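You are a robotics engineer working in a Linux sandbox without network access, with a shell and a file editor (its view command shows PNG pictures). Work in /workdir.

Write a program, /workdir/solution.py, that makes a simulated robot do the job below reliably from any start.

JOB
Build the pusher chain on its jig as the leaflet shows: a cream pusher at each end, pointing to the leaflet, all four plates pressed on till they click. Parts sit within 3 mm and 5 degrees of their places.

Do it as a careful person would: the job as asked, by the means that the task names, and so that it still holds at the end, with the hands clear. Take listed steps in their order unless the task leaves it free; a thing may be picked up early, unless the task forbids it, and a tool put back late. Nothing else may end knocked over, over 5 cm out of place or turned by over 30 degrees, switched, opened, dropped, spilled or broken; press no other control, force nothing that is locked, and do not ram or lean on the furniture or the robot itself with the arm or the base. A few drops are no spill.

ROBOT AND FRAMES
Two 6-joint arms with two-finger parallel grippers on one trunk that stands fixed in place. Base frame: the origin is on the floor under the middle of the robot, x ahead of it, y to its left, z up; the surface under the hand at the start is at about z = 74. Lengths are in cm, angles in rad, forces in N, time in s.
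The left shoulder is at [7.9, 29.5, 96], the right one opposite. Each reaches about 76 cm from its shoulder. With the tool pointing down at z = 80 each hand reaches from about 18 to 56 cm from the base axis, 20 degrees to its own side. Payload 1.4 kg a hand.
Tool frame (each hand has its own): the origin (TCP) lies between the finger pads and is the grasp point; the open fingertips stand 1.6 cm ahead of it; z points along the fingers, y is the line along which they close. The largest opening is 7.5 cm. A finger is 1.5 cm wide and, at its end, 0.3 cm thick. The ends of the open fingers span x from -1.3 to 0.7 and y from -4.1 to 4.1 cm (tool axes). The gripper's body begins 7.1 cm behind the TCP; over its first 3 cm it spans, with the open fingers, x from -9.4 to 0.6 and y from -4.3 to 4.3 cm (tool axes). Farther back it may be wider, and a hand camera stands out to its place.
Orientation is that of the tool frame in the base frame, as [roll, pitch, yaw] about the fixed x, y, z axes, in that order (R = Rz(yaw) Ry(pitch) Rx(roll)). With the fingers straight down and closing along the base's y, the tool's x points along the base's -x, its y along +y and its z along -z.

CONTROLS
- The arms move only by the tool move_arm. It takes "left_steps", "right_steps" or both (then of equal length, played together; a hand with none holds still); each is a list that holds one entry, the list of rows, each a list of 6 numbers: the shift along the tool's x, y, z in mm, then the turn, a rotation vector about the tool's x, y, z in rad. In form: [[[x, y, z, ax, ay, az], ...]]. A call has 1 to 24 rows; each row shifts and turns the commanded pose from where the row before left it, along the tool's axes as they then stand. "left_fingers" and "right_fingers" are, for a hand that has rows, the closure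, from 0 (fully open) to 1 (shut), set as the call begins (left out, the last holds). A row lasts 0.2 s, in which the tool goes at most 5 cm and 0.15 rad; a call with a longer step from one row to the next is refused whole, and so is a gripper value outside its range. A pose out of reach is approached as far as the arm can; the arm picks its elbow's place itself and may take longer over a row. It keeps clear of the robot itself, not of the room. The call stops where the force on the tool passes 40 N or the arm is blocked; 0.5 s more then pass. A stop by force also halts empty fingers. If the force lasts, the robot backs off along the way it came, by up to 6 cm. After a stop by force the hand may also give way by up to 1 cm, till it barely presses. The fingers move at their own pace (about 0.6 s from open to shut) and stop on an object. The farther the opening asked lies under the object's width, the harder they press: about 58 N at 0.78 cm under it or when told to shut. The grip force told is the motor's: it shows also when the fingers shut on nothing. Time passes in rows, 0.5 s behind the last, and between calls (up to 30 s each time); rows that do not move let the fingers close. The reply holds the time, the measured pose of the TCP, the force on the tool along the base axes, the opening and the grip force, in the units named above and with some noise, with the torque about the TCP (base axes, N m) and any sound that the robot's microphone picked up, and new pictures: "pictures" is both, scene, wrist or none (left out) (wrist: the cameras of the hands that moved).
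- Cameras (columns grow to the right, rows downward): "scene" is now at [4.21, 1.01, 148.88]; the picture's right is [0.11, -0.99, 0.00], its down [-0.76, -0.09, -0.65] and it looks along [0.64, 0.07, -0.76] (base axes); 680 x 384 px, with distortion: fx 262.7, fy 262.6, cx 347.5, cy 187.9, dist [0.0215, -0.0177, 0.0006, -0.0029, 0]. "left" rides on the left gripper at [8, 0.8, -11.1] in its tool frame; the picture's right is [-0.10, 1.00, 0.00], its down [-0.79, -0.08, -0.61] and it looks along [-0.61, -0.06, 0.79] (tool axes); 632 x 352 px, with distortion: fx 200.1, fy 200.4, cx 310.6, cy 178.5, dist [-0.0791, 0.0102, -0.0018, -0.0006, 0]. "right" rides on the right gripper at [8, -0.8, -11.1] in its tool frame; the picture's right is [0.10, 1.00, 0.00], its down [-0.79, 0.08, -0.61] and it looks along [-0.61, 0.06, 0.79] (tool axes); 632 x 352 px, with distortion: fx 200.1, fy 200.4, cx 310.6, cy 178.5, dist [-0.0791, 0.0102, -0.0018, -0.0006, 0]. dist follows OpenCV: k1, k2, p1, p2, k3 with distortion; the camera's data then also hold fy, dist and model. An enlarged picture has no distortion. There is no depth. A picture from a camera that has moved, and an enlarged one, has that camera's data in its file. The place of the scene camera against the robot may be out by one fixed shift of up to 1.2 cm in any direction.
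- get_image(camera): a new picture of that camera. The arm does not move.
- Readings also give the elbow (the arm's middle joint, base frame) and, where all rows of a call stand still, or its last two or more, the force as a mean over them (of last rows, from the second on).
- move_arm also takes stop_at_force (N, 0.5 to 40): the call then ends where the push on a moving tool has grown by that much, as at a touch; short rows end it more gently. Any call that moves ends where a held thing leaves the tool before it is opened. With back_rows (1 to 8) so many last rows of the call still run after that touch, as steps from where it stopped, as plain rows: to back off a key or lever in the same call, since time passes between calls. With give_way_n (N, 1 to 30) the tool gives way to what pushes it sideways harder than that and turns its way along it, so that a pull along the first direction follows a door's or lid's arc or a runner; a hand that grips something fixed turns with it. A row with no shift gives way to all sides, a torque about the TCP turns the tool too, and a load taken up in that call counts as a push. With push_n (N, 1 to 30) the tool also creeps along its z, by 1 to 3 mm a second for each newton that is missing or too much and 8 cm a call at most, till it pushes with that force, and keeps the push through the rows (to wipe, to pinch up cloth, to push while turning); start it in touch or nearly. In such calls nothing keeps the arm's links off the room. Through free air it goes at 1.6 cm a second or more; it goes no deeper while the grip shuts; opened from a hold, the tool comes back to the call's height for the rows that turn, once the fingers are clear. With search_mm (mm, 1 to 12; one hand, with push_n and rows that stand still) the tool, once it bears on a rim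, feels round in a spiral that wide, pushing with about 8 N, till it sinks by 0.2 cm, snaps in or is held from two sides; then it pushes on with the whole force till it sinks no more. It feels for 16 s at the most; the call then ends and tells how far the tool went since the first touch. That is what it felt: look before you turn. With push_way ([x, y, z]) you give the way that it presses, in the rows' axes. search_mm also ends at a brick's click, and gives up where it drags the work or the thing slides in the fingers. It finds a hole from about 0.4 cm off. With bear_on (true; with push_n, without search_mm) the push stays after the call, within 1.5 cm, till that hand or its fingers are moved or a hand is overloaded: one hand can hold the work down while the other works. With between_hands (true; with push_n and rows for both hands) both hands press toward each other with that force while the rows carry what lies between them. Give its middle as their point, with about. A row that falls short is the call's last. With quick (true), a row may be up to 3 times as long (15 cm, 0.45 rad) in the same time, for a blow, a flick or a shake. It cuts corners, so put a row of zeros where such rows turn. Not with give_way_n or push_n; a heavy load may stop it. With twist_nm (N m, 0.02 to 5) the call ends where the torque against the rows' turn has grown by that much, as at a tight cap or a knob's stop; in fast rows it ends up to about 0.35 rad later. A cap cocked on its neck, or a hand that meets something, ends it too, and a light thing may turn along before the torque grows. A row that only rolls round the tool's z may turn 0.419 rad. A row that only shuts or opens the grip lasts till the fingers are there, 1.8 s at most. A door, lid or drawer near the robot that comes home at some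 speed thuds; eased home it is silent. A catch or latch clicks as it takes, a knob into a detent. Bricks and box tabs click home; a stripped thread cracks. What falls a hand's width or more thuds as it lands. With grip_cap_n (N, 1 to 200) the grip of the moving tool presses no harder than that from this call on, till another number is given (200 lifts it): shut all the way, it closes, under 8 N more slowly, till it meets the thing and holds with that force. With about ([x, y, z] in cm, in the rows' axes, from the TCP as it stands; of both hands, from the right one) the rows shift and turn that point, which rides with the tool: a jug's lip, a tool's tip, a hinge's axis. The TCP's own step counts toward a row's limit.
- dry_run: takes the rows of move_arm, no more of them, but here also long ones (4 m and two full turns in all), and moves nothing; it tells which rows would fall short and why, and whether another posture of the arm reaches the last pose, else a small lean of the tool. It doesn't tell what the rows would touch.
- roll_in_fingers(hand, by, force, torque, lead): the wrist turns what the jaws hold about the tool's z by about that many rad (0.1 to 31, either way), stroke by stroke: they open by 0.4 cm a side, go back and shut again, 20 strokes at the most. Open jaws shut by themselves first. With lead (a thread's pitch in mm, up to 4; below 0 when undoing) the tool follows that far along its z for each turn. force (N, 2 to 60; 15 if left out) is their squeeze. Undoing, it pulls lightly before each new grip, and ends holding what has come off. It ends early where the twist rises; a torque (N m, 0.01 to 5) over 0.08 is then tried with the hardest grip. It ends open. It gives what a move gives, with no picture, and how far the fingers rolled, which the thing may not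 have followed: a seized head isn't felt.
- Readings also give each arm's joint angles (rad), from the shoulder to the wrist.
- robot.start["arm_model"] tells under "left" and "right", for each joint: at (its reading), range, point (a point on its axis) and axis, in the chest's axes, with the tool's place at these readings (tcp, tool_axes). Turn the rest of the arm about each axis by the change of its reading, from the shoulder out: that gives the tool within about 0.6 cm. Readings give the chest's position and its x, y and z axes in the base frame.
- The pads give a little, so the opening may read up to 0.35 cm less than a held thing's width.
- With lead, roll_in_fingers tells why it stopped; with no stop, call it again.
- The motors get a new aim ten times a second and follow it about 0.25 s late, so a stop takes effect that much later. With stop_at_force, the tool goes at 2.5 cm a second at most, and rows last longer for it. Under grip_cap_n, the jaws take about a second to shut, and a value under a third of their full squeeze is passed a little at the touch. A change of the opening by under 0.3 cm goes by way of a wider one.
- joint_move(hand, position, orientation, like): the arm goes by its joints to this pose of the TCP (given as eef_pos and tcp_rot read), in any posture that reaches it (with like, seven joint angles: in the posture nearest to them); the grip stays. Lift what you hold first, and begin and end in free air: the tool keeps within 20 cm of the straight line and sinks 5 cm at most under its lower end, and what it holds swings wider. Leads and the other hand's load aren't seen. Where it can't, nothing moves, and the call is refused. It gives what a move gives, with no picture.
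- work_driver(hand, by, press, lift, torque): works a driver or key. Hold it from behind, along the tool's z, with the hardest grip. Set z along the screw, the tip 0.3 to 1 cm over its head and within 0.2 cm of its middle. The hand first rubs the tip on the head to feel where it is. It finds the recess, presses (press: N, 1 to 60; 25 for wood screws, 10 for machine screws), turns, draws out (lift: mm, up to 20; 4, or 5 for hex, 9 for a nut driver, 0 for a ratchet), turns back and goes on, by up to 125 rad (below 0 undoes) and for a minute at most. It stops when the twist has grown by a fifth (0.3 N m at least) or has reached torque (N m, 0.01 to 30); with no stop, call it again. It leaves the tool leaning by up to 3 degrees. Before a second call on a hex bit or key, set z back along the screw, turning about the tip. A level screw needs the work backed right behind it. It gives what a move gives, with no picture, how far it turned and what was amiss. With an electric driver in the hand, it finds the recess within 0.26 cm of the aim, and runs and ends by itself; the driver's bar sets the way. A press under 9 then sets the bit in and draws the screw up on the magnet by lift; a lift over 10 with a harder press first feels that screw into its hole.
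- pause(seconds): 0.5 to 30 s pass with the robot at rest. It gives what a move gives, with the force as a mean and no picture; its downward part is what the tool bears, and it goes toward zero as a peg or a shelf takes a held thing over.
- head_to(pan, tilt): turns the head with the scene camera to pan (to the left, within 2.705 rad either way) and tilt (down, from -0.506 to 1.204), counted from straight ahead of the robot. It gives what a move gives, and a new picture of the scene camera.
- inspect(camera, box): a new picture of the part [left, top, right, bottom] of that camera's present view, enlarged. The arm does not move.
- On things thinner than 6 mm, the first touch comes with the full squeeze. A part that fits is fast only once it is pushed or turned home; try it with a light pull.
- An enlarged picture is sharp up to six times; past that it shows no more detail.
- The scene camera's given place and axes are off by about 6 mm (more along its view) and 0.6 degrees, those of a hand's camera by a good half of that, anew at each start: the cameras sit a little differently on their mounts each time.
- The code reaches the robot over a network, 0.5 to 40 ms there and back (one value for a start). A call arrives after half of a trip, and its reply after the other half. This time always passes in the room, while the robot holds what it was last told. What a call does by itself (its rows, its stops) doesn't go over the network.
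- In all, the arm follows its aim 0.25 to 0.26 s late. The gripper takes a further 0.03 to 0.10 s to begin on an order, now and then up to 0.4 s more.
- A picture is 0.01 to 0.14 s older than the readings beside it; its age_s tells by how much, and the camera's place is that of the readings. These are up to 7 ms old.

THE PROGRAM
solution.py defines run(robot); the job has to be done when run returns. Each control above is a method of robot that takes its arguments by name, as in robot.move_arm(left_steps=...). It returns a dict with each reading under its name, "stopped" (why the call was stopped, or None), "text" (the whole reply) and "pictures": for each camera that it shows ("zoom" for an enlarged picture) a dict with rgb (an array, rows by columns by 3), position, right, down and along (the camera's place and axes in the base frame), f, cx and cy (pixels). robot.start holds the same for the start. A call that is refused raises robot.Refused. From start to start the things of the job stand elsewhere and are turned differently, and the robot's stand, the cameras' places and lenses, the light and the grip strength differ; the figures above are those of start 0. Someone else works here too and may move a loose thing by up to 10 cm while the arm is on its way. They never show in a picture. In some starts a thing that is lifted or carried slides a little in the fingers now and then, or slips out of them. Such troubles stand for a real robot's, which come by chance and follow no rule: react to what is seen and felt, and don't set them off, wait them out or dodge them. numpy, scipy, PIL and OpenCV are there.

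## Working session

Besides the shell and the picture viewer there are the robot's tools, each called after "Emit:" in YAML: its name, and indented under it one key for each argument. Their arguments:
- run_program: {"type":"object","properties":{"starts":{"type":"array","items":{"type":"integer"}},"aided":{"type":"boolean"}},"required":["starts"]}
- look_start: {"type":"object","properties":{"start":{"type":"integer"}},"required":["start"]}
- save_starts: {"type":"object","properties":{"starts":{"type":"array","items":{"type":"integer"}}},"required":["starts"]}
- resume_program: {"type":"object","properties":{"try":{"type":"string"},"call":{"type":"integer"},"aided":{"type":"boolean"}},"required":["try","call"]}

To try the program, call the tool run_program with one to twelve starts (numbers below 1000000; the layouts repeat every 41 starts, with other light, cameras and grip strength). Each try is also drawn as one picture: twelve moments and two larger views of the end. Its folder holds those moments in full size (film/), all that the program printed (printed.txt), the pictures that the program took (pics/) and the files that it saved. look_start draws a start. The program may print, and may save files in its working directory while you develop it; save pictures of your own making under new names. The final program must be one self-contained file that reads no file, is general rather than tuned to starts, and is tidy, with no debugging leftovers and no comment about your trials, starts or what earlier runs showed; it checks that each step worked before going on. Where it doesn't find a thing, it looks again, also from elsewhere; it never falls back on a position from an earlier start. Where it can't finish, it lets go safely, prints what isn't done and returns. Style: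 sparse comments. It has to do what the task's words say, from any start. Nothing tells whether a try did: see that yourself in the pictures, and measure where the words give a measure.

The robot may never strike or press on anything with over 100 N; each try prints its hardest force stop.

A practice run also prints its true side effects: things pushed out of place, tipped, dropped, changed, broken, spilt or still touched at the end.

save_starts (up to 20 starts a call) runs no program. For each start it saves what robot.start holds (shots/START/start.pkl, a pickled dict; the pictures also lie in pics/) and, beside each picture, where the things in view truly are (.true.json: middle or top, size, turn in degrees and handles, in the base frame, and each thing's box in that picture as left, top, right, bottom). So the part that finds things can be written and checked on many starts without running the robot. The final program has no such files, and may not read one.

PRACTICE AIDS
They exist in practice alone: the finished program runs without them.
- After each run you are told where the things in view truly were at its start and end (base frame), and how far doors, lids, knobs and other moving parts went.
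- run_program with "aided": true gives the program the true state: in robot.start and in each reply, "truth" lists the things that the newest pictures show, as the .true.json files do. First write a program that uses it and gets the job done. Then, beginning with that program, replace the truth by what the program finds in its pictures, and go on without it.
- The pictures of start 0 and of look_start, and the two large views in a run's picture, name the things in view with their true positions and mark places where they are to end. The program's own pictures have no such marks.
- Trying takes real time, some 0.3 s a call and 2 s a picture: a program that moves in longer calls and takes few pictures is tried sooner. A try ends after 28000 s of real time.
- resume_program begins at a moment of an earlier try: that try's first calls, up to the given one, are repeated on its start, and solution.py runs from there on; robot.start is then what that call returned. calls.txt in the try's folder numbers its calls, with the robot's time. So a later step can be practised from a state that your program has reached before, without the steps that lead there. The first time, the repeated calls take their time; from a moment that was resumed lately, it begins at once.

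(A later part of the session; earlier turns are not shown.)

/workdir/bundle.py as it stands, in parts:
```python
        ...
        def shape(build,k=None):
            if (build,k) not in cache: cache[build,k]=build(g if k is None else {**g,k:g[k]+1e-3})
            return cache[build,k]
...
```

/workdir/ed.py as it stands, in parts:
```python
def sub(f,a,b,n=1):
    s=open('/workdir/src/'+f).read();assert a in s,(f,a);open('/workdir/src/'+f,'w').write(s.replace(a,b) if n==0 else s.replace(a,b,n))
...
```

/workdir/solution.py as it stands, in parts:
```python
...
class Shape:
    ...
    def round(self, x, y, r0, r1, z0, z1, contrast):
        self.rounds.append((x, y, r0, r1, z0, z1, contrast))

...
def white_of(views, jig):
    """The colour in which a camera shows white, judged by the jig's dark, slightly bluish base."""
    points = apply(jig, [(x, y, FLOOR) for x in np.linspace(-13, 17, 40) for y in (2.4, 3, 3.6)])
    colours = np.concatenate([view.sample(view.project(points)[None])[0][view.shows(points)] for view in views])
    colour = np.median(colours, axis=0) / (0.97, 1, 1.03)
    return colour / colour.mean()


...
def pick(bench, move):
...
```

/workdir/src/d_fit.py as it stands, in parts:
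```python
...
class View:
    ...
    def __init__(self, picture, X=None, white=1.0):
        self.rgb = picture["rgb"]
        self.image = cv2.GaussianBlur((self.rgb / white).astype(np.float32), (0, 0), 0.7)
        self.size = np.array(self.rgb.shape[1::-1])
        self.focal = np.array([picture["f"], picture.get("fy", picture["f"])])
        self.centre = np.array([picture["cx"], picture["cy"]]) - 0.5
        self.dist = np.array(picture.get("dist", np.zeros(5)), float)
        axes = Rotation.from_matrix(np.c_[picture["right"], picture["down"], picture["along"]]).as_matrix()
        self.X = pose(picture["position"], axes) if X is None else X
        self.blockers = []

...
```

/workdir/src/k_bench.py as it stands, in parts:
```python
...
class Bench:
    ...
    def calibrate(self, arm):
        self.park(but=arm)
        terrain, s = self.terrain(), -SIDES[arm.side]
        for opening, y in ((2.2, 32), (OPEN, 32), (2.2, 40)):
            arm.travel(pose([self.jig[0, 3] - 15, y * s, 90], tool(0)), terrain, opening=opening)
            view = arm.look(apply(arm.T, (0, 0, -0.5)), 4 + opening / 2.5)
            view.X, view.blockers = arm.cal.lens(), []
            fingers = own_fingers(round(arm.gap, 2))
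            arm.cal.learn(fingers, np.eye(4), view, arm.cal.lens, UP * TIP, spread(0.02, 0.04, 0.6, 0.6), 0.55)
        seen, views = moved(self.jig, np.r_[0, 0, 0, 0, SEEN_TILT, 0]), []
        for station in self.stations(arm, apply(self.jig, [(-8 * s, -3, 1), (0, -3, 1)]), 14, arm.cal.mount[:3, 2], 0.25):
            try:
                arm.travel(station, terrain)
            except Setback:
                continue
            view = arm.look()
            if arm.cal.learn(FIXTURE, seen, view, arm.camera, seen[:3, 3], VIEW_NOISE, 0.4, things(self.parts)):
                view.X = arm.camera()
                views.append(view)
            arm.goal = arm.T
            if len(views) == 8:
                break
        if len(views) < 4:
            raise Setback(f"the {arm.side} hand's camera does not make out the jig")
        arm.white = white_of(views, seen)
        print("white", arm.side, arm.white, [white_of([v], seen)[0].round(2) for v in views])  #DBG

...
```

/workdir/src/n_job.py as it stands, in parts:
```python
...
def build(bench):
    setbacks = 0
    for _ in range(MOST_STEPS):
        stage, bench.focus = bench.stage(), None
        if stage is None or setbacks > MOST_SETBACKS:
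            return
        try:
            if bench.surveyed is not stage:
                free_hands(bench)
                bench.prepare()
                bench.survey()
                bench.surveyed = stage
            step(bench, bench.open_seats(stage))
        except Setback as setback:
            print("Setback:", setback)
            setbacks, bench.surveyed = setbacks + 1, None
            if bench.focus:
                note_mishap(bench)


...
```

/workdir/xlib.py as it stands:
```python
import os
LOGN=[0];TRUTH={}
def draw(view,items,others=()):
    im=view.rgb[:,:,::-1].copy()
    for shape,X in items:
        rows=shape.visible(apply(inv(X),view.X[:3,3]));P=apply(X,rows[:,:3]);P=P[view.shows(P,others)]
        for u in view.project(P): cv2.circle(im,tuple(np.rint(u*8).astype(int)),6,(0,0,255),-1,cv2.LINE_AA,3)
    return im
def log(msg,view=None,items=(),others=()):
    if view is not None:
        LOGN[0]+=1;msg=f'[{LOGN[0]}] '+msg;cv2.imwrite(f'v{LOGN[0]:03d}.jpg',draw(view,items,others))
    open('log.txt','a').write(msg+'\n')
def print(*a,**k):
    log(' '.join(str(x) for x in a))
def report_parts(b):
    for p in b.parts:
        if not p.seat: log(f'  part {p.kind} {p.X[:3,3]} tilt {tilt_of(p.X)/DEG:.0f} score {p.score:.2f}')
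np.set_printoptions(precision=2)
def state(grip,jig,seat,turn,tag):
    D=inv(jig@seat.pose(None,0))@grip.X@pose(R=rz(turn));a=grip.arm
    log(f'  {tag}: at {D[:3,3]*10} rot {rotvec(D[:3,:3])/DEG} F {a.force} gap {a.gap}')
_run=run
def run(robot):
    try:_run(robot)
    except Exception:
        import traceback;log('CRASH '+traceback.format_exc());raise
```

Emit:
run_program:
  starts: [208,212,214,216,217,218,219,224,232,233,234,235]

```text
start 208: the program ran to its end; ended at 1226 s after 905 calls; force stops 0; side effects: none; picture: runs/028_start208/film.png
truly, at the start (base frame, cm): pin link middle [62.9, 25.6, 75.4], turned 148.0 degrees; inner link middle [45.6, -19.0, 74.9], turned -165.0 degrees; pin link middle [48.4, 21.2, 75.4], turned -86.0 degrees; inner link middle [55.5, -31.5, 74.9], turned 179.0 degrees; pin link middle [41.0, 25.6, 75.4], turned 74.0 degrees; inner link middle [44.7, -32.6, 74.9], turned 131.0 degrees; pin link middle [33.3, 40.5, 75.4], turned -9.0 degrees; inner link middle [38.4, -33.9, 74.9], turned -108.0 degrees; pusher plate middle [41.3, 8.1, 75.5], turned -72.0 degrees; plain plate middle [31.7, 18.7, 74.2], turned -73.0 degrees; plain plate middle [51.9, -10.0, 75.6], turned 85.0 degrees; pusher plate middle [39.5, -7.3, 75.8], turned -91.0 degrees
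truly, at the end (base frame, cm): pin link middle [52.5, -9.0, 76.6], turned 90.0 degrees; inner link middle [52.5, -12.5, 76.4], turned 89.0 degrees; pin link middle [52.5, -1.9, 76.6], turned -90.0 degrees; inner link middle [52.5, 1.7, 76.4], turned 90.0 degrees; pin link middle [52.5, 12.5, 76.6], turned 91.0 degrees; inner link middle [52.6, 8.9, 76.4], turned 90.0 degrees; pin link middle [52.5, 5.3, 76.6], turned -90.0 degrees; inner link middle [52.5, -5.4, 76.4], turned 90.0 degrees; pusher plate middle [55.4, 12.5, 78.0], turned -89.0 degrees; plain plate middle [52.5, 5.3, 77.5], turned 90.0 degrees; plain plate middle [52.5, -1.9, 77.5], turned 90.0 degrees; pusher plate middle [55.3, -9.0, 78.0], turned -91.0 degrees
The chain is built, and all four plates have clicked.

start 212: the program ran to its end; ended at 1085 s after 827 calls; force stops 0; side effects: none; picture: runs/028_start212/film.png
truly, at the start (base frame, cm): pin link middle [30.1, 22.5, 75.4], turned -16.0 degrees; inner link middle [40.3, -27.6, 74.9], turned 132.0 degrees; pin link middle [32.2, 43.6, 75.4], turned 159.0 degrees; inner link middle [28.8, -29.1, 74.9], turned 164.0 degrees; pin link middle [39.3, 29.4, 75.4], turned -163.0 degrees; inner link middle [47.4, -37.6, 74.9], turned 127.0 degrees; pin link middle [24.6, 16.5, 75.4], turned 87.0 degrees; inner link middle [35.2, -20.5, 74.9], turned -70.0 degrees; pusher plate middle [33.4, 2.1, 75.3], turned 110.0 degrees; plain plate middle [43.1, 3.7, 75.6], turned 117.0 degrees; plain plate middle [26.1, -18.6, 75.8], turned 58.0 degrees; pusher plate middle [41.1, -11.4, 76.1], turned -147.0 degrees; leaflet middle [62.1, -3.0, 87.3], turned -94.0 degrees
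truly, at the end (base frame, cm): pin link middle [42.5, 7.6, 76.6], turned 90.0 degrees; inner link middle [42.5, -17.6, 76.4], turned -90.0 degrees; pin link middle [42.5, -6.8, 76.6], turned 90.0 degrees; inner link middle [42.5, 4.0, 76.4], turned 89.0 degrees; pin link middle [42.5, 0.3, 76.6], turned -90.0 degrees; inner link middle [42.5, -10.4, 76.4], turned -90.0 degrees; pin link middle [42.5, -14.0, 76.6], turned -90.0 degrees; inner link middle [42.4, -3.2, 76.4], turned -90.0 degrees; pusher plate middle [45.4, 7.6, 78.0], turned -90.0 degrees; plain plate middle [42.5, 0.3, 77.5], turned 90.0 degrees; plain plate middle [42.5, -6.8, 77.5], turned 90.0 degrees; pusher plate middle [45.3, -14.0, 78.0], turned -90.0 degrees
The chain is built, and all four plates have clicked.

start 214: the program ran to its end; ended at 1140 s after 868 calls; force stops 0; side effects: none; picture: runs/028_start214/film.png
truly, at the start (base frame, cm): pin link middle [42.9, 44.4, 75.4], turned -108.0 degrees; inner link middle [43.6, -13.6, 74.9], turned 97.0 degrees; pin link middle [41.9, 26.1, 75.4], turned 107.0 degrees; inner link middle [45.8, -33.2, 74.9], turned -21.0 degrees; pin link middle [32.0, 38.0, 75.4], turned 10.0 degrees; inner link middle [38.1, -13.7, 74.9], turned 24.0 degrees; pin link middle [31.7, 44.3, 75.4], turned 38.0 degrees; inner link middle [30.9, -23.6, 74.9], turned 74.0 degrees; pusher plate middle [33.6, 10.5, 75.8], turned -17.0 degrees; plain plate middle [25.1, 19.4, 74.2], turned 45.0 degrees; plain plate middle [45.4, -4.7, 75.5], turned 81.0 degrees; pusher plate middle [46.3, 6.6, 76.1], turned -41.0 degrees
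truly, at the end (base frame, cm): pin link middle [47.5, 15.3, 76.6], turned -90.0 degrees; inner link middle [47.5, 18.9, 76.4], turned -90.0 degrees; pin link middle [47.5, 1.1, 76.6], turned 90.0 degrees; inner link middle [47.5, -2.5, 76.4], turned 90.0 degrees; pin link middle [47.5, 22.5, 76.6], turned -90.0 degrees; inner link middle [47.5, 4.6, 76.4], turned 90.0 degrees; pin link middle [47.5, 8.2, 76.6], turned -90.0 degrees; inner link middle [47.5, 11.8, 76.4], turned 91.0 degrees; pusher plate middle [50.3, 1.0, 78.0], turned -91.0 degrees; plain plate middle [47.5, 8.2, 77.5], turned 90.0 degrees; plain plate middle [47.5, 15.3, 77.5], turned 90.0 degrees; pusher plate middle [50.3, 22.5, 78.0], turned -90.0 degrees
The chain is built, and all four plates have clicked.

start 216: the program ran to its end; ended at 1277 s after 957 calls; force stops 0; side effects: none; picture: runs/028_start216/film.png
truly, at the start (base frame, cm): pin link middle [36.2, 19.2, 75.4], turned -145.0 degrees; inner link middle [38.5, -22.8, 74.9], turned 98.0 degrees; pin link middle [37.9, 35.9, 75.4], turned -146.0 degrees; inner link middle [38.7, -14.4, 74.9], turned 158.0 degrees; pin link middle [64.0, 44.7, 75.4], turned 82.0 degrees; inner link middle [50.3, -20.4, 74.9], turned 40.0 degrees; pin link middle [46.4, 52.7, 75.4], turned 95.0 degrees; inner link middle [51.0, -13.6, 74.9], turned 61.0 degrees; pusher plate middle [55.0, 21.0, 75.9], turned -36.0 degrees; plain plate middle [41.0, 26.4, 75.0], turned -115.0 degrees; plain plate middle [48.0, -6.4, 74.6], turned -180.0 degrees; pusher plate middle [54.6, 10.3, 75.9], turned -155.0 degrees
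truly, at the end (base frame, cm): pin link middle [57.5, 22.5, 76.6], turned -89.0 degrees; inner link middle [57.6, 19.0, 76.4], turned -90.0 degrees; pin link middle [57.5, 15.4, 76.6], turned -90.0 degrees; inner link middle [57.5, 4.6, 76.4], turned -90.0 degrees; pin link middle [57.5, 1.0, 76.6], turned 91.0 degrees; inner link middle [57.5, 11.8, 76.4], turned 90.0 degrees; pin link middle [57.5, 8.2, 76.6], turned 91.0 degrees; inner link middle [57.5, -2.6, 76.4], turned 90.0 degrees; pusher plate middle [60.3, 1.0, 78.0], turned -89.0 degrees; plain plate middle [57.5, 15.4, 77.5], turned -90.0 degrees; plain plate middle [57.5, 8.2, 77.5], turned -89.0 degrees; pusher plate middle [60.4, 22.6, 78.0], turned -89.0 degrees
Setback: one inner link is not where it was seen
The chain is built, and all four plates have clicked.

start 217: the program ran to its end; ended at 1489 s after 1092 calls; force stops 0; side effects: none; picture: runs/028_start217/film.png
truly, at the start (base frame, cm): pin link middle [44.9, 36.6, 75.4], turned 126.0 degrees; inner link middle [40.6, -32.1, 74.9], turned 78.0 degrees; pin link middle [51.1, 43.8, 75.4], turned 125.0 degrees; inner link middle [31.8, -5.6, 74.9], turned -128.0 degrees; pin link middle [63.2, 26.6, 75.4], turned -8.0 degrees; inner link middle [44.5, -16.0, 74.9], turned 83.0 degrees; pin link middle [34.8, 27.1, 75.4], turned -178.0 degrees; inner link middle [56.4, -23.3, 74.9], turned 2.0 degrees; pusher plate middle [47.3, 3.9, 75.6], turned 70.0 degrees; plain plate middle [54.4, 17.0, 75.6], turned 21.0 degrees; plain plate middle [30.1, -1.0, 74.2], turned 25.0 degrees; pusher plate middle [37.0, 2.6, 76.3], turned -153.0 degrees
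truly, at the end (base frame, cm): pin link middle [52.5, 3.2, 76.6], turned 91.0 degrees; inner link middle [52.5, -0.3, 76.4], turned 90.0 degrees; pin link middle [52.5, 10.4, 76.6], turned 91.0 degrees; inner link middle [52.5, 13.9, 76.4], turned 89.0 degrees; pin link middle [52.5, -3.9, 76.6], turned -90.0 degrees; inner link middle [52.5, -7.5, 76.4], turned -91.0 degrees; pin link middle [52.6, 17.5, 76.6], turned 90.0 degrees; inner link middle [52.5, 6.8, 76.4], turned 89.0 degrees; pusher plate middle [55.4, 17.5, 78.0], turned -90.0 degrees; plain plate middle [52.5, 3.2, 77.5], turned -89.0 degrees; plain plate middle [52.5, 10.4, 77.5], turned -89.0 degrees; pusher plate middle [55.4, -3.9, 78.0], turned -90.0 degrees
Setback: one plain plate is not where it was seen
Setback: the right arm cannot reach that
Setback: one plain plate is not where it was seen
The chain is built, and all four plates have clicked.

start 218: the program ran to its end; ended at 1235 s after 901 calls; force stops 0; side effects: none; picture: runs/028_start218/film.png
truly, at the start (base frame, cm): pin link middle [49.5, 21.6, 75.4], turned 34.0 degrees; inner link middle [48.1, -34.4, 74.9], turned 79.0 degrees; pin link middle [37.6, 23.8, 75.4], turned 73.0 degrees; inner link middle [37.5, -5.6, 74.9], turned -77.0 degrees; pin link middle [60.4, 46.5, 75.4], turned -46.0 degrees; inner link middle [54.3, -23.6, 74.9], turned -6.0 degrees; pin link middle [51.4, 37.8, 75.4], turned -157.0 degrees; inner link middle [47.1, -45.1, 74.9], turned 75.0 degrees; pusher plate middle [57.2, 10.2, 76.1], turned -17.0 degrees; plain plate middle [42.4, 5.8, 75.8], turned -76.0 degrees; plain plate middle [47.1, -16.5, 74.6], turned 163.0 degrees; pusher plate middle [46.2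, -7.7, 75.3], turned 36.0 degrees
truly, at the end (base frame, cm): pin link middle [57.5, 5.4, 76.6], turned 89.0 degrees; inner link middle [57.5, -12.5, 76.4], turned -90.0 degrees; pin link middle [57.5, 12.5, 76.6], turned 91.0 degrees; inner link middle [57.5, 8.9, 76.4], turned -90.0 degrees; pin link middle [57.5, -1.8, 76.6], turned -91.0 degrees; inner link middle [57.5, -5.4, 76.4], turned -89.0 degrees; pin link middle [57.5, -8.9, 76.6], turned -90.0 degrees; inner link middle [57.5, 1.8, 76.4], turned 91.0 degrees; pusher plate middle [60.4, 12.5, 78.0], turned -89.0 degrees; plain plate middle [57.5, 5.4, 77.5], turned -91.0 degrees; plain plate middle [57.5, -1.8, 77.5], turned 90.0 degrees; pusher plate middle [60.4, -9.0, 78.0], turned -90.0 degrees
Setback: one inner link is not where it was seen
The chain is built, and all four plates have clicked.

start 219: the program ran to its end; ended at 1192 s after 810 calls; force stops 0; side effects: none; picture: runs/028_start219/film.png
truly, at the start (base frame, cm): pin link middle [37.8, 24.8, 75.4], turned -29.0 degrees; inner link middle [21.4, -35.6, 74.9], turned 119.0 degrees; pin link middle [39.6, 19.8, 75.4], turned 2.0 degrees; inner link middle [45.6, -44.4, 74.9], turned -136.0 degrees; pin link middle [30.0, 12.7, 75.4], turned -19.0 degrees; inner link middle [30.7, -30.9, 74.9], turned 96.0 degrees; pin link middle [48.8, 38.0, 75.4], turned -117.0 degrees; inner link middle [28.6, -45.6, 74.9], turned 75.0 degrees; pusher plate middle [43.1, 3.5, 76.1], turned -103.0 degrees; plain plate middle [36.4, 8.6, 74.2], turned -61.0 degrees; plain plate middle [37.8, -21.4, 75.1], turned -145.0 degrees; pusher plate middle [33.5, -11.8, 75.3], turned -35.0 degrees; leaflet middle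 [65.8, -17.4, 87.3], turned -92.0 degrees
truly, at the end (base frame, cm): pin link middle [42.5, -6.8, 76.6], turned -90.0 degrees; inner link middle [42.5, 4.0, 76.4], turned -89.0 degrees; pin link middle [42.5, 0.4, 76.6], turned -91.0 degrees; inner link middle [42.4, -3.2, 76.4], turned -90.0 degrees; pin link middle [42.5, 7.6, 76.6], turned 90.0 degrees; inner link middle [42.5, -10.4, 76.4], turned -90.0 degrees; pin link middle [42.5, -14.0, 76.6], turned -89.0 degrees; inner link middle [42.5, -17.6, 76.4], turned -90.0 degrees; pusher plate middle [45.3, 7.6, 78.0], turned -90.0 degrees; plain plate middle [42.5, 0.4, 77.5], turned -91.0 degrees; plain plate middle [42.5, -6.8, 77.5], turned -90.0 degrees; pusher plate middle [45.3, -13.9, 78.0], turned -89.0 degrees
Setback: one inner link is not where it was seen
The chain is built, and all four plates have clicked.

start 224: the program ran to its end; ended at 1197 s after 890 calls; force stops 0; side effects: none; picture: runs/028_start224/film.png
truly, at the start (base frame, cm): pin link middle [41.5, 4.6, 75.4], turned 65.0 degrees; inner link middle [48.2, -20.2, 74.9], turned 64.0 degrees; pin link middle [52.0, 29.9, 75.4], turned 61.0 degrees; inner link middle [35.8, -38.9, 74.9], turned -33.0 degrees; pin link middle [33.9, 29.4, 75.4], turned -37.0 degrees; inner link middle [32.5, -18.1, 74.9], turned -168.0 degrees; pin link middle [27.9, 31.7, 75.4], turned -90.0 degrees; inner link middle [36.3, -28.8, 74.9], turned -78.0 degrees; pusher plate middle [46.4, 14.2, 76.1], turned -146.0 degrees; plain plate middle [38.1, 24.2, 74.2], turned 1.0 degrees; plain plate middle [46.3, -7.8, 75.6], turned -150.0 degrees; pusher plate middle [34.3, 1.0, 76.3], turned -90.0 degrees
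truly, at the end (base frame, cm): pin link middle [47.5, 3.2, 76.6], turned 90.0 degrees; inner link middle [47.5, -7.5, 76.4], turned 89.0 degrees; pin link middle [47.5, 10.4, 76.6], turned 90.0 degrees; inner link middle [47.5, 6.8, 76.4], turned 90.0 degrees; pin link middle [47.6, 17.6, 76.6], turned -90.0 degrees; inner link middle [47.5, -0.3, 76.4], turned -89.0 degrees; pin link middle [47.5, -3.9, 76.6], turned 90.0 degrees; inner link middle [47.5, 14.0, 76.4], turned 89.0 degrees; pusher plate middle [50.4, -3.9, 78.0], turned -90.0 degrees; plain plate middle [47.5, 10.4, 77.5], turned -90.0 degrees; plain plate middle [47.5, 3.2, 77.5], turned 90.0 degrees; pusher plate middle [50.4, 17.6, 78.0], turned -90.0 degrees
The chain is built, and all four plates have clicked.

start 232: the program ran to its end; ended at 1206 s after 893 calls; force stops 0; side effects: none; picture: runs/028_start232/film.png
truly, at the start (base frame, cm): pin link middle [47.2, 17.4, 75.4], turned -68.0 degrees; inner link middle [41.0, -37.5, 74.9], turned 58.0 degrees; pin link middle [34.3, 20.4, 75.4], turned -8.0 degrees; inner link middle [37.0, -49.3, 74.9], turned 81.0 degrees; pin link middle [39.3, 33.5, 75.4], turned 92.0 degrees; inner link middle [33.4, -29.0, 74.9], turned -30.0 degrees; pin link middle [38.7, 26.8, 75.4], turned -167.0 degrees; inner link middle [57.3, -42.1, 74.9], turned -47.0 degrees; pusher plate middle [40.6, -6.5, 76.1], turned 61.0 degrees; plain plate middle [36.8, 10.6, 74.2], turned 101.0 degrees; plain plate middle [43.0, -21.5, 75.5], turned -122.0 degrees; pusher plate middle [24.9, -13.0, 75.5], turned -114.0 degrees; leaflet middle [68.2, -9.2, 87.3], turned -101.0 degrees
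truly, at the end (base frame, cm): pin link middle [42.5, 0.4, 76.6], turned -90.0 degrees; inner link middle [42.5, -10.4, 76.4], turned -89.0 degrees; pin link middle [42.5, 7.5, 76.6], turned 89.0 degrees; inner link middle [42.5, -17.6, 76.4], turned -91.0 degrees; pin link middle [42.5, -14.0, 76.6], turned 90.0 degrees; inner link middle [42.5, -3.2, 76.4], turned 90.0 degrees; pin link middle [42.5, -6.8, 76.6], turned -91.0 degrees; inner link middle [42.5, 4.0, 76.4], turned 91.0 degrees; pusher plate middle [45.4, -14.0, 78.0], turned -90.0 degrees; plain plate middle [42.5, 0.4, 77.5], turned 90.0 degrees; plain plate middle [42.5, -6.8, 77.5], turned -91.0 degrees; pusher plate middle [45.3, 7.5, 78.0], turned -91.0 degrees
The chain is built, and all four plates have clicked.

start 233: the program ran to its end; ended at 1195 s after 840 calls; force stops 0; side effects: none; picture: runs/028_start233/film.png
truly, at the start (base frame, cm): pin link middle [22.4, 17.5, 75.4], turned -82.0 degrees; inner link middle [31.5, -53.3, 74.9], turned 101.0 degrees; pin link middle [36.9, 35.6, 75.4], turned -116.0 degrees; inner link middle [53.3, -30.6, 74.9], turned 180.0 degrees; pin link middle [39.8, 14.1, 75.4], turned -61.0 degrees; inner link middle [43.0, -51.3, 74.9], turned -101.0 degrees; pin link middle [40.8, 27.3, 75.4], turned 46.0 degrees; inner link middle [38.2, -29.2, 74.9], turned 142.0 degrees; pusher plate middle [28.3, -2.3, 75.7], turned 33.0 degrees; plain plate middle [41.5, -1.2, 75.6], turned -32.0 degrees; plain plate middle [35.9, -18.5, 74.2], turned 56.0 degrees; pusher plate middle [43.4, -14.3, 76.1], turned -175.0 degrees; leaflet middle [64.1, 2.1, 87.3], turned -100.0 degrees
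truly, at the end (base frame, cm): pin link middle [42.5, -18.9, 76.6], turned -90.0 degrees; inner link middle [42.5, -15.4, 76.4], turned -90.0 degrees; pin link middle [42.5, -11.8, 76.6], turned -89.0 degrees; inner link middle [42.5, -8.3, 76.4], turned -91.0 degrees; pin link middle [42.5, 2.5, 76.6], turned -90.0 degrees; inner link middle [42.5, -22.6, 76.4], turned 90.0 degrees; pin link middle [42.5, -4.7, 76.6], turned 90.0 degrees; inner link middle [42.5, -1.1, 76.4], turned 91.0 degrees; pusher plate middle [45.3, 2.5, 78.0], turned -90.0 degrees; plain plate middle [42.5, -4.7, 77.5], turned 90.0 degrees; plain plate middle [42.5, -11.8, 77.5], turned 91.0 degrees; pusher plate middle [45.3, -19.0, 78.0], turned -90.0 degrees
Setback: one plain plate is not where it was seen
The chain is built, and all four plates have clicked.

start 234: the program ran to its end; ended at 1167 s after 844 calls; force stops 0; side effects: none; picture: runs/028_start234/film.png
truly, at the start (base frame, cm): pin link middle [33.2, 31.4, 75.4], turned 157.0 degrees; inner link middle [45.4, 5.7, 74.9], turned -59.0 degrees; pin link middle [47.0, 41.0, 75.4], turned 21.0 degrees; inner link middle [38.2, -23.9, 74.9], turned -66.0 degrees; pin link middle [56.7, 38.2, 75.4], turned -150.0 degrees; inner link middle [43.2, -39.0, 74.9], turned -70.0 degrees; pin link middle [42.9, 24.5, 75.4], turned -125.0 degrees; inner link middle [68.8, -18.8, 74.9], turned -8.0 degrees; pusher plate middle [31.4, 9.1, 74.8], turned 13.0 degrees; plain plate middle [39.9, 13.2, 75.3], turned -126.0 degrees; plain plate middle [51.1, -6.2, 75.6], turned -36.0 degrees; pusher plate middle [33.3, -2.0, 75.5], turned -29.0 degrees
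truly, at the end (base frame, cm): pin link middle [52.5, 17.6, 76.6], turned 90.0 degrees; inner link middle [52.5, 13.9, 76.4], turned 91.0 degrees; pin link middle [52.5, 3.2, 76.6], turned -90.0 degrees; inner link middle [52.5, -7.6, 76.4], turned 89.0 degrees; pin link middle [52.5, -4.0, 76.6], turned -90.0 degrees; inner link middle [52.5, -0.4, 76.4], turned -89.0 degrees; pin link middle [52.5, 10.3, 76.6], turned -90.0 degrees; inner link middle [52.5, 6.8, 76.4], turned 89.0 degrees; pusher plate middle [55.3, 17.6, 78.0], turned -89.0 degrees; plain plate middle [52.5, 10.3, 77.5], turned 90.0 degrees; plain plate middle [52.5, 3.2, 77.5], turned -90.0 degrees; pusher plate middle [55.4, -4.0, 78.0], turned -90.0 degrees
Setback: one plain plate is not where it was seen
The chain is built, and all four plates have clicked.

start 235: the program ran to its end; ended at 1456 s after 1015 calls; force stops 0; side effects: none; picture: runs/028_start235/film.png
truly, at the start (base frame, cm): pin link middle [37.6, 24.8, 75.4], turned -63.0 degrees; inner link middle [40.5, -21.1, 74.9], turned 171.0 degrees; pin link middle [44.5, 43.9, 75.4], turned 142.0 degrees; inner link middle [26.8, -40.8, 74.9], turned 8.0 degrees; pin link middle [28.7, 24.3, 75.4], turned 29.0 degrees; inner link middle [45.7, -36.1, 74.9], turned 98.0 degrees; pin link middle [37.0, 33.9, 75.4], turned 70.0 degrees; inner link middle [32.2, -30.7, 74.9], turned 141.0 degrees; pusher plate middle [25.6, 6.8, 76.1], turned -114.0 degrees; plain plate middle [43.0, 11.3, 75.6], turned -5.0 degrees; plain plate middle [21.8, -16.9, 74.2], turned 87.0 degrees; pusher plate middle [28.2, -8.0, 76.1], turned -5.0 degrees; leaflet middle [67.2, -11.9, 87.3], turned -83.0 degrees
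truly, at the end (base frame, cm): pin link middle [42.5, 5.4, 76.6], turned -90.0 degrees; inner link middle [42.5, -12.5, 76.4], turned -90.0 degrees; pin link middle [42.5, -1.8, 76.6], turned 90.0 degrees; inner link middle [42.5, 9.0, 76.4], turned 89.0 degrees; pin link middle [42.6, 12.6, 76.6], turned 90.0 degrees; inner link middle [42.5, 1.8, 76.4], turned -91.0 degrees; pin link middle [42.5, -9.0, 76.6], turned 90.0 degrees; inner link middle [42.5, -5.4, 76.4], turned -89.0 degrees; pusher plate middle [45.4, 12.6, 78.0], turned -90.0 degrees; plain plate middle [42.5, 5.4, 77.5], turned -91.0 degrees; plain plate middle [42.5, -1.8, 77.5], turned -90.0 degrees; pusher plate middle [45.4, -9.0, 78.0], turned -90.0 degrees
Setback: the left arm fell short: stopped in row 1 (left hand): the held thing left the tool; the commanded pose is now the measured one
The chain is built, and all four plates have clicked.
```

```bash
cd /workdir && cat > /tmp/e.py <<'EOF'
from ed import *
sub('d_fit.py','''        self.rgb = picture["rgb"]
        self.image = cv2.GaussianBlur((self.rgb / white).astype(np.float32), (0, 0), 0.7)
        self.size = np.array(self.rgb.shape[1::-1])''','''        self.rgb = picture["rgb"]  #DBG
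        self.image = cv2.GaussianBlur((picture["rgb"] / white).astype(np.float32), (0, 0), 0.7)
        self.size = np.array(self.image.shape[1::-1])''')
sub('n_job.py','''        except Setback as setback:
            print("Setback:", setback)''','''        except (Setback, ValueError, bench.robot.Refused) as setback:
            if not isinstance(setback, Setback): log("CRASH " + __import__("traceback").format_exc())  #DBG
            print("Setback:", setback)''')
sub('k_bench.py',''', [white_of([v], seen)[0].round(2) for v in views])  #DBG''',''')  #DBG''')
EOF
PYTHONPATH=. python /tmp/e.py; python build.py final && python lint.py && cp solution.py bak/final_c11.py && python build.py xlib.py; cat chk.py
```

```text
2112 lines
long []
prints ['print("Setback:", setback)', 'print("Not done: " + ", ".join(missing) if missing else "The chain is built, and']
2173 lines
"""chk.py RUN: setbacks per start"""
import sys,glob,re,itertools
for d in sorted(glob.glob(f'/workdir/runs/{sys.argv[1]}_start*'),key=lambda d:int(d.split('start')[1])):
    import os
    f=d+'/log.txt' if os.path.exists(d+'/log.txt') else d+'/printed.txt'
    L=[l.strip()[:110] for l in open(f) if re.search('DROP|Setback|NOT SEAT|CRASH|Not done|AGAIN|chain is built|blocked|slide to',l)]
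    s=int(d.split('start')[1])
    print(s,f'(L{s%41})',' | '.join((f'{len(list(g))}x ' if 0 else '')+k.replace('Setback: ','').replace('The chain is built, and all four plates have clicked.','OK')+(f' x{n}' if (n:=len(list(g)))>1 else '') for k,g in itertools.groupby(L)))
```

Emit:
run_program:
  starts: [246,247,248,250,251,252,254,256,263,264,271,273]

```text
start 246: the program ran to its end; ended at 1099 s after 843 calls; force stops 0; side effects: none; picture: runs/029_start246/film.png
truly, at the start (base frame, cm): pin link middle [31.7, 25.1, 75.4], turned 135.0 degrees; inner link middle [47.7, -40.1, 74.9], turned 69.0 degrees; pin link middle [46.0, 16.8, 75.4], turned 84.0 degrees; inner link middle [44.2, -21.2, 74.9], turned -47.0 degrees; pin link middle [38.1, 37.5, 75.4], turned -14.0 degrees; inner link middle [54.1, -23.8, 74.9], turned 153.0 degrees; pin link middle [62.4, 34.4, 75.4], turned -69.0 degrees; inner link middle [32.9, -39.9, 74.9], turned -83.0 degrees; pusher plate middle [39.3, 4.0, 76.3], turned -90.0 degrees; plain plate middle [32.1, 6.8, 74.2], turned 69.0 degrees; plain plate middle [45.8, -10.8, 75.1], turned 177.0 degrees; pusher plate middle [37.5, -8.5, 76.2], turned 21.0 degrees
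truly, at the end (base frame, cm): pin link middle [52.5, 12.5, 76.6], turned 90.0 degrees; inner link middle [52.5, -12.5, 76.4], turned -90.0 degrees; pin link middle [52.5, 5.4, 76.6], turned 90.0 degrees; inner link middle [52.5, -5.4, 76.4], turned -90.0 degrees; pin link middle [52.5, -1.8, 76.6], turned -90.0 degrees; inner link middle [52.5, 8.9, 76.4], turned -90.0 degrees; pin link middle [52.5, -9.0, 76.6], turned -90.0 degrees; inner link middle [52.5, 1.8, 76.4], turned 90.0 degrees; pusher plate middle [55.3, 12.5, 78.0], turned -90.0 degrees; plain plate middle [52.5, 5.4, 77.5], turned -90.0 degrees; plain plate middle [52.5, -1.8, 77.5], turned 90.0 degrees; pusher plate middle [55.4, -9.0, 78.0], turned -90.0 degrees

start 247: the program ran to its end; ended at 1136 s after 839 calls; force stops 0; side effects: none; picture: runs/029_start247/film.png
truly, at the start (base frame, cm): pin link middle [30.5, 27.5, 75.4], turned -104.0 degrees; inner link middle [51.0, -34.7, 74.9], turned -44.0 degrees; pin link middle [55.3, 29.2, 75.4], turned 170.0 degrees; inner link middle [45.4, -25.3, 74.9], turned 156.0 degrees; pin link middle [34.3, 43.1, 75.4], turned 80.0 degrees; inner link middle [47.7, -19.2, 74.9], turned 28.0 degrees; pin link middle [46.4, 42.9, 75.4], turned 45.0 degrees; inner link middle [39.1, -13.6, 74.9], turned -66.0 degrees; pusher plate middle [31.5, 8.9, 75.3], turned 91.0 degrees; plain plate middle [29.4, 14.2, 75.3], turned 178.0 degrees; plain plate middle [31.1, -18.1, 74.2], turned 75.0 degrees; pusher plate middle [33.6, 0.1, 76.1], turned 18.0 degrees
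truly, at the end (base frame, cm): pin link middle [47.6, -3.9, 76.6], turned -90.0 degrees; inner link middle [47.6, -0.3, 76.4], turned 90.0 degrees; pin link middle [47.5, 10.4, 76.6], turned -90.0 degrees; inner link middle [47.5, -7.5, 76.4], turned -91.0 degrees; pin link middle [47.5, 3.2, 76.6], turned 90.0 degrees; inner link middle [47.5, 6.8, 76.4], turned 90.0 degrees; pin link middle [47.6, 17.5, 76.6], turned 90.0 degrees; inner link middle [47.5, 14.0, 76.4], turned -90.0 degrees; pusher plate middle [50.4, 17.5, 78.0], turned -90.0 degrees; plain plate middle [47.5, 3.2, 77.5], turned -90.0 degrees; plain plate middle [47.5, 10.4, 77.5], turned 89.0 degrees; pusher plate middle [50.4, -3.9, 78.0], turned -90.0 degrees

start 248: the program ran to its end; ended at 1320 s after 987 calls; force stops 0; side effects: none; picture: runs/029_start248/film.png
truly, at the start (base frame, cm): pin link middle [35.6, 33.9, 75.4], turned -106.0 degrees; inner link middle [52.1, -34.2, 74.9], turned 73.0 degrees; pin link middle [54.9, 35.8, 75.4], turned 143.0 degrees; inner link middle [41.1, -23.9, 74.9], turned -124.0 degrees; pin link middle [65.7, 11.1, 75.4], turned 177.0 degrees; inner link middle [41.3, -35.4, 74.9], turned -178.0 degrees; pin link middle [42.4, 47.5, 75.4], turned 48.0 degrees; inner link middle [52.5, -18.2, 74.9], turned 1.0 degrees; pusher plate middle [30.7, 5.8, 74.8], turned 33.0 degrees; plain plate middle [39.4, 22.3, 74.2], turned 0.0 degrees; plain plate middle [52.7, -4.8, 75.6], turned 37.0 degrees; pusher plate middle [35.8, -4.8, 76.3], turned -32.0 degrees
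truly, at the end (base frame, cm): pin link middle [52.6, 17.5, 76.6], turned -90.0 degrees; inner link middle [52.5, -7.6, 76.4], turned -90.0 degrees; pin link middle [52.5, 3.1, 76.6], turned 90.0 degrees; inner link middle [52.6, 13.9, 76.4], turned -90.0 degrees; pin link middle [52.5, -4.0, 76.6], turned -91.0 degrees; inner link middle [52.6, 6.7, 76.4], turned 90.0 degrees; pin link middle [52.5, 10.3, 76.6], turned 90.0 degrees; inner link middle [52.6, -0.4, 76.4], turned -90.0 degrees; pusher plate middle [55.3, -4.0, 78.0], turned -91.0 degrees; plain plate middle [52.5, 10.3, 77.5], turned 90.0 degrees; plain plate middle [52.5, 3.1, 77.5], turned -90.0 degrees; pusher plate middle [55.4, 17.5, 78.0], turned -90.0 degrees

start 250: the program ran to its end; ended at 1156 s after 870 calls; force stops 0; side effects: none; picture: runs/029_start250/film.png
truly, at the start (base frame, cm): pin link middle [48.3, 23.0, 75.4], turned -57.0 degrees; inner link middle [42.8, -29.4, 74.9], turned 149.0 degrees; pin link middle [27.7, 30.2, 75.4], turned -40.0 degrees; inner link middle [26.2, -14.1, 74.9], turned 5.0 degrees; pin link middle [41.0, 29.5, 75.4], turned -179.0 degrees; inner link middle [46.8, -44.2, 74.9], turned -147.0 degrees; pin link middle [36.0, 14.3, 75.4], turned -146.0 degrees; inner link middle [49.6, -35.6, 74.9], turned 81.0 degrees; pusher plate middle [34.9, -0.5, 75.6], turned -166.0 degrees; plain plate middle [25.3, 12.2, 74.2], turned -99.0 degrees; plain plate middle [34.4, -17.0, 75.3], turned 141.0 degrees; pusher plate middle [27.5, -12.6, 76.1], turned -172.0 degrees
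truly, at the end (base frame, cm): pin link middle [47.5, 7.5, 76.6], turned -90.0 degrees; inner link middle [47.5, -10.4, 76.4], turned -91.0 degrees; pin link middle [47.5, -14.0, 76.6], turned -90.0 degrees; inner link middle [47.5, 3.9, 76.4], turned 91.0 degrees; pin link middle [47.5, -6.8, 76.6], turned 90.0 degrees; inner link middle [47.5, -17.6, 76.4], turned 91.0 degrees; pin link middle [47.5, 0.3, 76.6], turned -90.0 degrees; inner link middle [47.5, -3.2, 76.4], turned -90.0 degrees; pusher plate middle [50.3, 7.5, 78.0], turned -90.0 degrees; plain plate middle [47.5, 0.3, 77.5], turned -90.0 degrees; plain plate middle [47.5, -6.8, 77.5], turned 90.0 degrees; pusher plate middle [50.3, -14.0, 78.0], turned -90.0 degrees

start 251: the program ran to its end; ended at 1390 s after 1003 calls; force stops 0; side effects: none; picture: runs/029_start251/film.png
truly, at the start (base frame, cm): pin link middle [26.2, 23.9, 75.4], turned 94.0 degrees; inner link middle [34.7, -34.4, 74.9], turned -43.0 degrees; pin link middle [22.1, 21.2, 75.4], turned -87.0 degrees; inner link middle [31.7, -18.7, 74.9], turned 12.0 degrees; pin link middle [32.8, 41.1, 75.4], turned -84.0 degrees; inner link middle [23.9, -39.1, 74.9], turned 108.0 degrees; pin link middle [38.1, 48.8, 75.4], turned 166.0 degrees; inner link middle [29.0, -26.3, 74.9], turned 49.0 degrees; pusher plate middle [42.5, 5.6, 76.1], turned -71.0 degrees; plain plate middle [43.9, 18.6, 75.6], turned -138.0 degrees; plain plate middle [44.3, -10.3, 75.6], turned 98.0 degrees; pusher plate middle [32.2, -2.2, 75.3], turned -75.0 degrees
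truly, at the end (base frame, cm): pin link middle [42.5, 3.2, 76.6], turned 90.0 degrees; inner link middle [42.5, -7.6, 76.4], turned 89.0 degrees; pin link middle [42.5, -4.0, 76.6], turned -90.0 degrees; inner link middle [42.5, -0.4, 76.4], turned 90.0 degrees; pin link middle [42.5, 17.6, 76.6], turned -90.0 degrees; inner link middle [42.5, 14.0, 76.4], turned 90.0 degrees; pin link middle [42.5, 10.4, 76.6], turned 90.0 degrees; inner link middle [42.5, 6.8, 76.4], turned 90.0 degrees; pusher plate middle [45.3, 17.5, 78.0], turned -91.0 degrees; plain plate middle [42.5, 10.4, 77.5], turned -89.0 degrees; plain plate middle [42.5, 3.2, 77.5], turned -89.0 degrees; pusher plate middle [45.3, -4.0, 78.0], turned -90.0 degrees

start 252: the program ran to its end; ended at 1344 s after 1073 calls; force stops 0; side effects: none; picture: runs/029_start252/film.png
truly, at the start (base frame, cm): pin link middle [37.7, 40.8, 75.4], turned 11.0 degrees; inner link middle [37.0, -0.4, 74.9], turned 67.0 degrees; pin link middle [55.6, 36.1, 75.4], turned -145.0 degrees; inner link middle [68.4, -5.6, 74.9], turned -169.0 degrees; pin link middle [41.8, 23.3, 75.4], turned -111.0 degrees; inner link middle [46.2, -38.3, 74.9], turned 162.0 degrees; pin link middle [54.1, 24.6, 75.4], turned 13.0 degrees; inner link middle [67.6, -43.2, 74.9], turned 176.0 degrees; pusher plate middle [56.3, 4.3, 76.1], turned 154.0 degrees; plain plate middle [47.4, 8.3, 74.8], turned -8.0 degrees; plain plate middle [50.8, -18.0, 74.8], turned -174.0 degrees; pusher plate middle [50.4, -12.3, 74.8], turned -176.0 degrees
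truly, at the end (base frame, cm): pin link middle [57.5, -9.0, 76.6], turned -91.0 degrees; inner link middle [57.5, 9.0, 76.4], turned -91.0 degrees; pin link middle [57.5, -1.8, 76.6], turned -90.0 degrees; inner link middle [57.5, -12.5, 76.4], turned -89.0 degrees; pin link middle [57.5, 12.6, 76.6], turned -89.0 degrees; inner link middle [57.5, -5.4, 76.4], turned 90.0 degrees; pin link middle [57.5, 5.4, 76.6], turned 90.0 degrees; inner link middle [57.5, 1.8, 76.4], turned -89.0 degrees; pusher plate middle [60.3, 12.6, 78.0], turned -89.0 degrees; plain plate middle [57.5, 5.4, 77.5], turned 90.0 degrees; plain plate middle [57.5, -1.8, 77.5], turned 90.0 degrees; pusher plate middle [60.4, -9.0, 78.0], turned -91.0 degrees

start 254: the program ran to its end; ended at 1210 s after 895 calls; force stops 0; side effects: none; picture: runs/029_start254/film.png
truly, at the start (base frame, cm): pin link middle [60.0, 41.3, 75.4], turned 95.0 degrees; inner link middle [44.9, -13.3, 74.9], turned 24.0 degrees; pin link middle [45.2, 24.7, 75.4], turned -160.0 degrees; inner link middle [38.8, -34.0, 74.9], turned -100.0 degrees; pin link middle [48.6, 35.8, 75.4], turned 56.0 degrees; inner link middle [33.8, -20.4, 74.9], turned 44.0 degrees; pin link middle [43.8, 43.1, 75.4], turned 1.0 degrees; inner link middle [55.6, -15.3, 74.9], turned 34.0 degrees; pusher plate middle [31.6, 4.9, 74.7], turned -27.0 degrees; plain plate middle [31.7, 18.9, 74.2], turned 69.0 degrees; plain plate middle [31.8, -13.7, 74.2], turned 101.0 degrees; pusher plate middle [31.9, -5.6, 75.4], turned 102.0 degrees
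truly, at the end (base frame, cm): pin link middle [52.5, -3.9, 76.6], turned 89.0 degrees; inner link middle [52.6, -0.3, 76.4], turned 90.0 degrees; pin link middle [52.5, 17.5, 76.6], turned -90.0 degrees; inner link middle [52.5, 6.8, 76.4], turned -89.0 degrees; pin link middle [52.5, 10.3, 76.6], turned 90.0 degrees; inner link middle [52.5, -7.5, 76.4], turned -91.0 degrees; pin link middle [52.5, 3.2, 76.6], turned -90.0 degrees; inner link middle [52.5, 13.9, 76.4], turned 89.0 degrees; pusher plate middle [55.4, -4.0, 78.0], turned -90.0 degrees; plain plate middle [52.5, 3.2, 77.5], turned 90.0 degrees; plain plate middle [52.5, 10.3, 77.5], turned 90.0 degrees; pusher plate middle [55.4, 17.5, 78.0], turned -90.0 degrees

start 256: the program ran to its end; ended at 1228 s after 896 calls; force stops 0; side effects: none; picture: runs/029_start256/film.png
truly, at the start (base frame, cm): pin link middle [45.5, 31.1, 75.4], turned 25.0 degrees; inner link middle [46.2, -28.6, 74.9], turned 74.0 degrees; pin link middle [34.8, 23.3, 75.4], turned 52.0 degrees; inner link middle [38.2, -19.1, 74.9], turned -111.0 degrees; pin link middle [50.7, 38.6, 75.4], turned -80.0 degrees; inner link middle [45.4, -35.8, 74.9], turned 42.0 degrees; pin link middle [43.1, 38.1, 75.4], turned -45.0 degrees; inner link middle [55.6, -27.9, 74.9], turned -67.0 degrees; pusher plate middle [40.1, 11.2, 75.7], turned 118.0 degrees; plain plate middle [47.8, 12.7, 74.8], turned -90.0 degrees; plain plate middle [44.5, -8.9, 74.6], turned 170.0 degrees; pusher plate middle [35.2, -3.4, 75.5], turned 73.0 degrees
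truly, at the end (base frame, cm): pin link middle [52.5, 10.3, 76.6], turned 90.0 degrees; inner link middle [52.5, 13.9, 76.4], turned -90.0 degrees; pin link middle [52.6, 17.5, 76.6], turned 90.0 degrees; inner link middle [52.5, 6.7, 76.4], turned -90.0 degrees; pin link middle [52.5, 3.2, 76.6], turned -90.0 degrees; inner link middle [52.5, -7.5, 76.4], turned -90.0 degrees; pin link middle [52.5, -3.9, 76.6], turned -91.0 degrees; inner link middle [52.5, -0.4, 76.4], turned 91.0 degrees; pusher plate middle [55.4, 17.5, 78.0], turned -91.0 degrees; plain plate middle [52.5, 3.2, 77.5], turned 90.0 degrees; plain plate middle [52.5, 10.3, 77.5], turned 90.0 degrees; pusher plate middle [55.3, -4.0, 78.0], turned -91.0 degrees

start 263: the program ran to its end; ended at 1711 s after 984 calls; force stops 0; side effects: none; picture: runs/029_start263/film.png
truly, at the start (base frame, cm): pin link middle [37.4, 48.5, 75.4], turned -118.0 degrees; inner link middle [47.4, -27.4, 74.9], turned -83.0 degrees; pin link middle [30.1, 28.8, 75.4], turned -23.0 degrees; inner link middle [34.8, -16.5, 74.9], turned 60.0 degrees; pin link middle [21.7, 27.0, 75.4], turned 174.0 degrees; inner link middle [50.7, -19.6, 74.9], turned -104.0 degrees; pin link middle [39.1, 40.8, 75.4], turned -60.0 degrees; inner link middle [35.3, -22.3, 74.9], turned -171.0 degrees; pusher plate middle [29.3, 9.0, 76.3], turned -90.0 degrees; plain plate middle [28.8, 16.9, 75.3], turned -90.0 degrees; plain plate middle [44.8, 1.8, 75.5], turned -77.0 degrees; pusher plate middle [29.5, -2.2, 75.8], turned -92.0 degrees
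truly, at the end (base frame, cm): pin link middle [42.5, 10.4, 76.6], turned -90.0 degrees; inner link middle [42.5, 6.8, 76.4], turned 89.0 degrees; pin link middle [42.5, 17.6, 76.6], turned -89.0 degrees; inner link middle [42.5, -7.6, 76.4], turned 89.0 degrees; pin link middle [42.5, -4.0, 76.6], turned 91.0 degrees; inner link middle [42.5, -0.4, 76.4], turned -90.0 degrees; pin link middle [42.5, 3.2, 76.6], turned -90.0 degrees; inner link middle [42.6, 13.9, 76.4], turned -90.0 degrees; pusher plate middle [29.3, 9.0, 76.3], turned -90.0 degrees; plain plate middle [28.8, 16.9, 75.3], turned -90.0 degrees; plain plate middle [42.5, 10.4, 77.5], turned -90.0 degrees; pusher plate middle [29.5, -2.2, 75.8], turned -92.0 degrees

start 264: the program ran to its end; ended at 1411 s after 1077 calls; force stops 0; side effects: none; picture: runs/029_start264/film.png
truly, at the start (base frame, cm): pin link middle [35.0, 25.5, 75.4], turned -172.0 degrees; inner link middle [68.2, -47.8, 74.9], turned -153.0 degrees; pin link middle [45.9, 16.9, 75.4], turned -160.0 degrees; inner link middle [43.0, -35.3, 74.9], turned -19.0 degrees; pin link middle [54.2, 32.7, 75.4], turned 148.0 degrees; inner link middle [34.7, -47.8, 74.9], turned -142.0 degrees; pin link middle [36.3, 14.1, 75.4], turned 69.0 degrees; inner link middle [56.9, -31.4, 74.9], turned 179.0 degrees; pusher plate middle [49.7, -1.5, 75.9], turned -99.0 degrees; plain plate middle [54.0, 5.8, 75.6], turned -170.0 degrees; plain plate middle [51.7, -16.7, 75.7], turned 135.0 degrees; pusher plate middle [49.5, -13.5, 75.9], turned -103.0 degrees
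truly, at the end (base frame, cm): pin link middle [52.5, -14.0, 76.6], turned 90.0 degrees; inner link middle [52.5, 4.0, 76.4], turned 90.0 degrees; pin link middle [52.5, 7.5, 76.6], turned -90.0 degrees; inner link middle [52.5, -10.4, 76.4], turned -90.0 degrees; pin link middle [52.5, -6.8, 76.6], turned 90.0 degrees; inner link middle [52.5, -17.6, 76.4], turned 90.0 degrees; pin link middle [52.5, 0.4, 76.6], turned 90.0 degrees; inner link middle [52.5, -3.2, 76.4], turned -90.0 degrees; pusher plate middle [55.4, -14.0, 78.0], turned -90.0 degrees; plain plate middle [52.5, 0.4, 77.5], turned 90.0 degrees; plain plate middle [52.5, -6.8, 77.5], turned 90.0 degrees; pusher plate middle [55.4, 7.6, 78.0], turned -90.0 degrees

start 271: the program ran to its end; ended at 1058 s after 823 calls; force stops 0; side effects: none; picture: runs/029_start271/film.png
truly, at the start (base frame, cm): pin link middle [43.6, 36.9, 75.4], turned 22.0 degrees; inner link middle [43.6, -25.7, 74.9], turned -29.0 degrees; pin link middle [48.7, 29.2, 75.4], turned 43.0 degrees; inner link middle [48.2, -15.9, 74.9], turned -178.0 degrees; pin link middle [60.5, 49.0, 75.4], turned 6.0 degrees; inner link middle [53.8, -27.5, 74.9], turned 65.0 degrees; pin link middle [43.9, 43.2, 75.4], turned -165.0 degrees; inner link middle [57.5, -38.2, 74.9], turned -153.0 degrees; pusher plate middle [28.9, 9.6, 75.6], turned -150.0 degrees; plain plate middle [38.8, 28.2, 74.2], turned 66.0 degrees; plain plate middle [34.8, -6.7, 74.8], turned -177.0 degrees; pusher plate middle [34.3, 1.0, 76.3], turned -90.0 degrees
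truly, at the end (base frame, cm): pin link middle [47.5, 10.4, 76.6], turned -90.0 degrees; inner link middle [47.5, -7.5, 76.4], turned 90.0 degrees; pin link middle [47.5, 17.5, 76.6], turned 90.0 degrees; inner link middle [47.5, 14.0, 76.4], turned -91.0 degrees; pin link middle [47.5, -3.9, 76.6], turned -90.0 degrees; inner link middle [47.5, -0.4, 76.4], turned 90.0 degrees; pin link middle [47.5, 3.2, 76.6], turned 91.0 degrees; inner link middle [47.5, 6.8, 76.4], turned -90.0 degrees; pusher plate middle [50.3, -4.0, 78.0], turned -90.0 degrees; plain plate middle [47.5, 10.4, 77.5], turned -90.0 degrees; plain plate middle [47.5, 3.2, 77.5], turned 91.0 degrees; pusher plate middle [50.3, 17.5, 78.0], turned -90.0 degrees

start 273: the program ran to its end; ended at 1180 s after 872 calls; force stops 0; side effects: none; picture: runs/029_start273/film.png
truly, at the start (base frame, cm): pin link middle [47.2, 17.4, 75.4], turned -68.0 degrees; inner link middle [41.0, -37.5, 74.9], turned 58.0 degrees; pin link middle [34.3, 20.4, 75.4], turned -8.0 degrees; inner link middle [37.0, -49.3, 74.9], turned 81.0 degrees; pin link middle [39.3, 33.5, 75.4], turned 92.0 degrees; inner link middle [33.4, -29.0, 74.9], turned -30.0 degrees; pin link middle [38.7, 26.8, 75.4], turned -167.0 degrees; inner link middle [57.3, -42.1, 74.9], turned -47.0 degrees; pusher plate middle [40.6, -6.5, 76.1], turned 61.0 degrees; plain plate middle [36.8, 10.6, 74.2], turned 101.0 degrees; plain plate middle [43.0, -21.5, 75.5], turned -122.0 degrees; pusher plate middle [24.9, -13.0, 75.5], turned -114.0 degrees
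truly, at the end (base frame, cm): pin link middle [42.5, -6.8, 76.6], turned -90.0 degrees; inner link middle [42.5, -10.4, 76.4], turned -90.0 degrees; pin link middle [42.5, 7.5, 76.6], turned 90.0 degrees; inner link middle [42.5, -17.6, 76.4], turned -90.0 degrees; pin link middle [42.5, -14.0, 76.6], turned 90.0 degrees; inner link middle [42.5, -3.2, 76.4], turned 89.0 degrees; pin link middle [42.5, 0.4, 76.6], turned -90.0 degrees; inner link middle [42.5, 4.0, 76.4], turned 90.0 degrees; pusher plate middle [45.3, -14.0, 78.0], turned -90.0 degrees; plain plate middle [42.5, 0.4, 77.5], turned 90.0 degrees; plain plate middle [42.5, -6.8, 77.5], turned -90.0 degrees; pusher plate middle [45.3, 7.5, 78.0], turned -90.0 degrees
```

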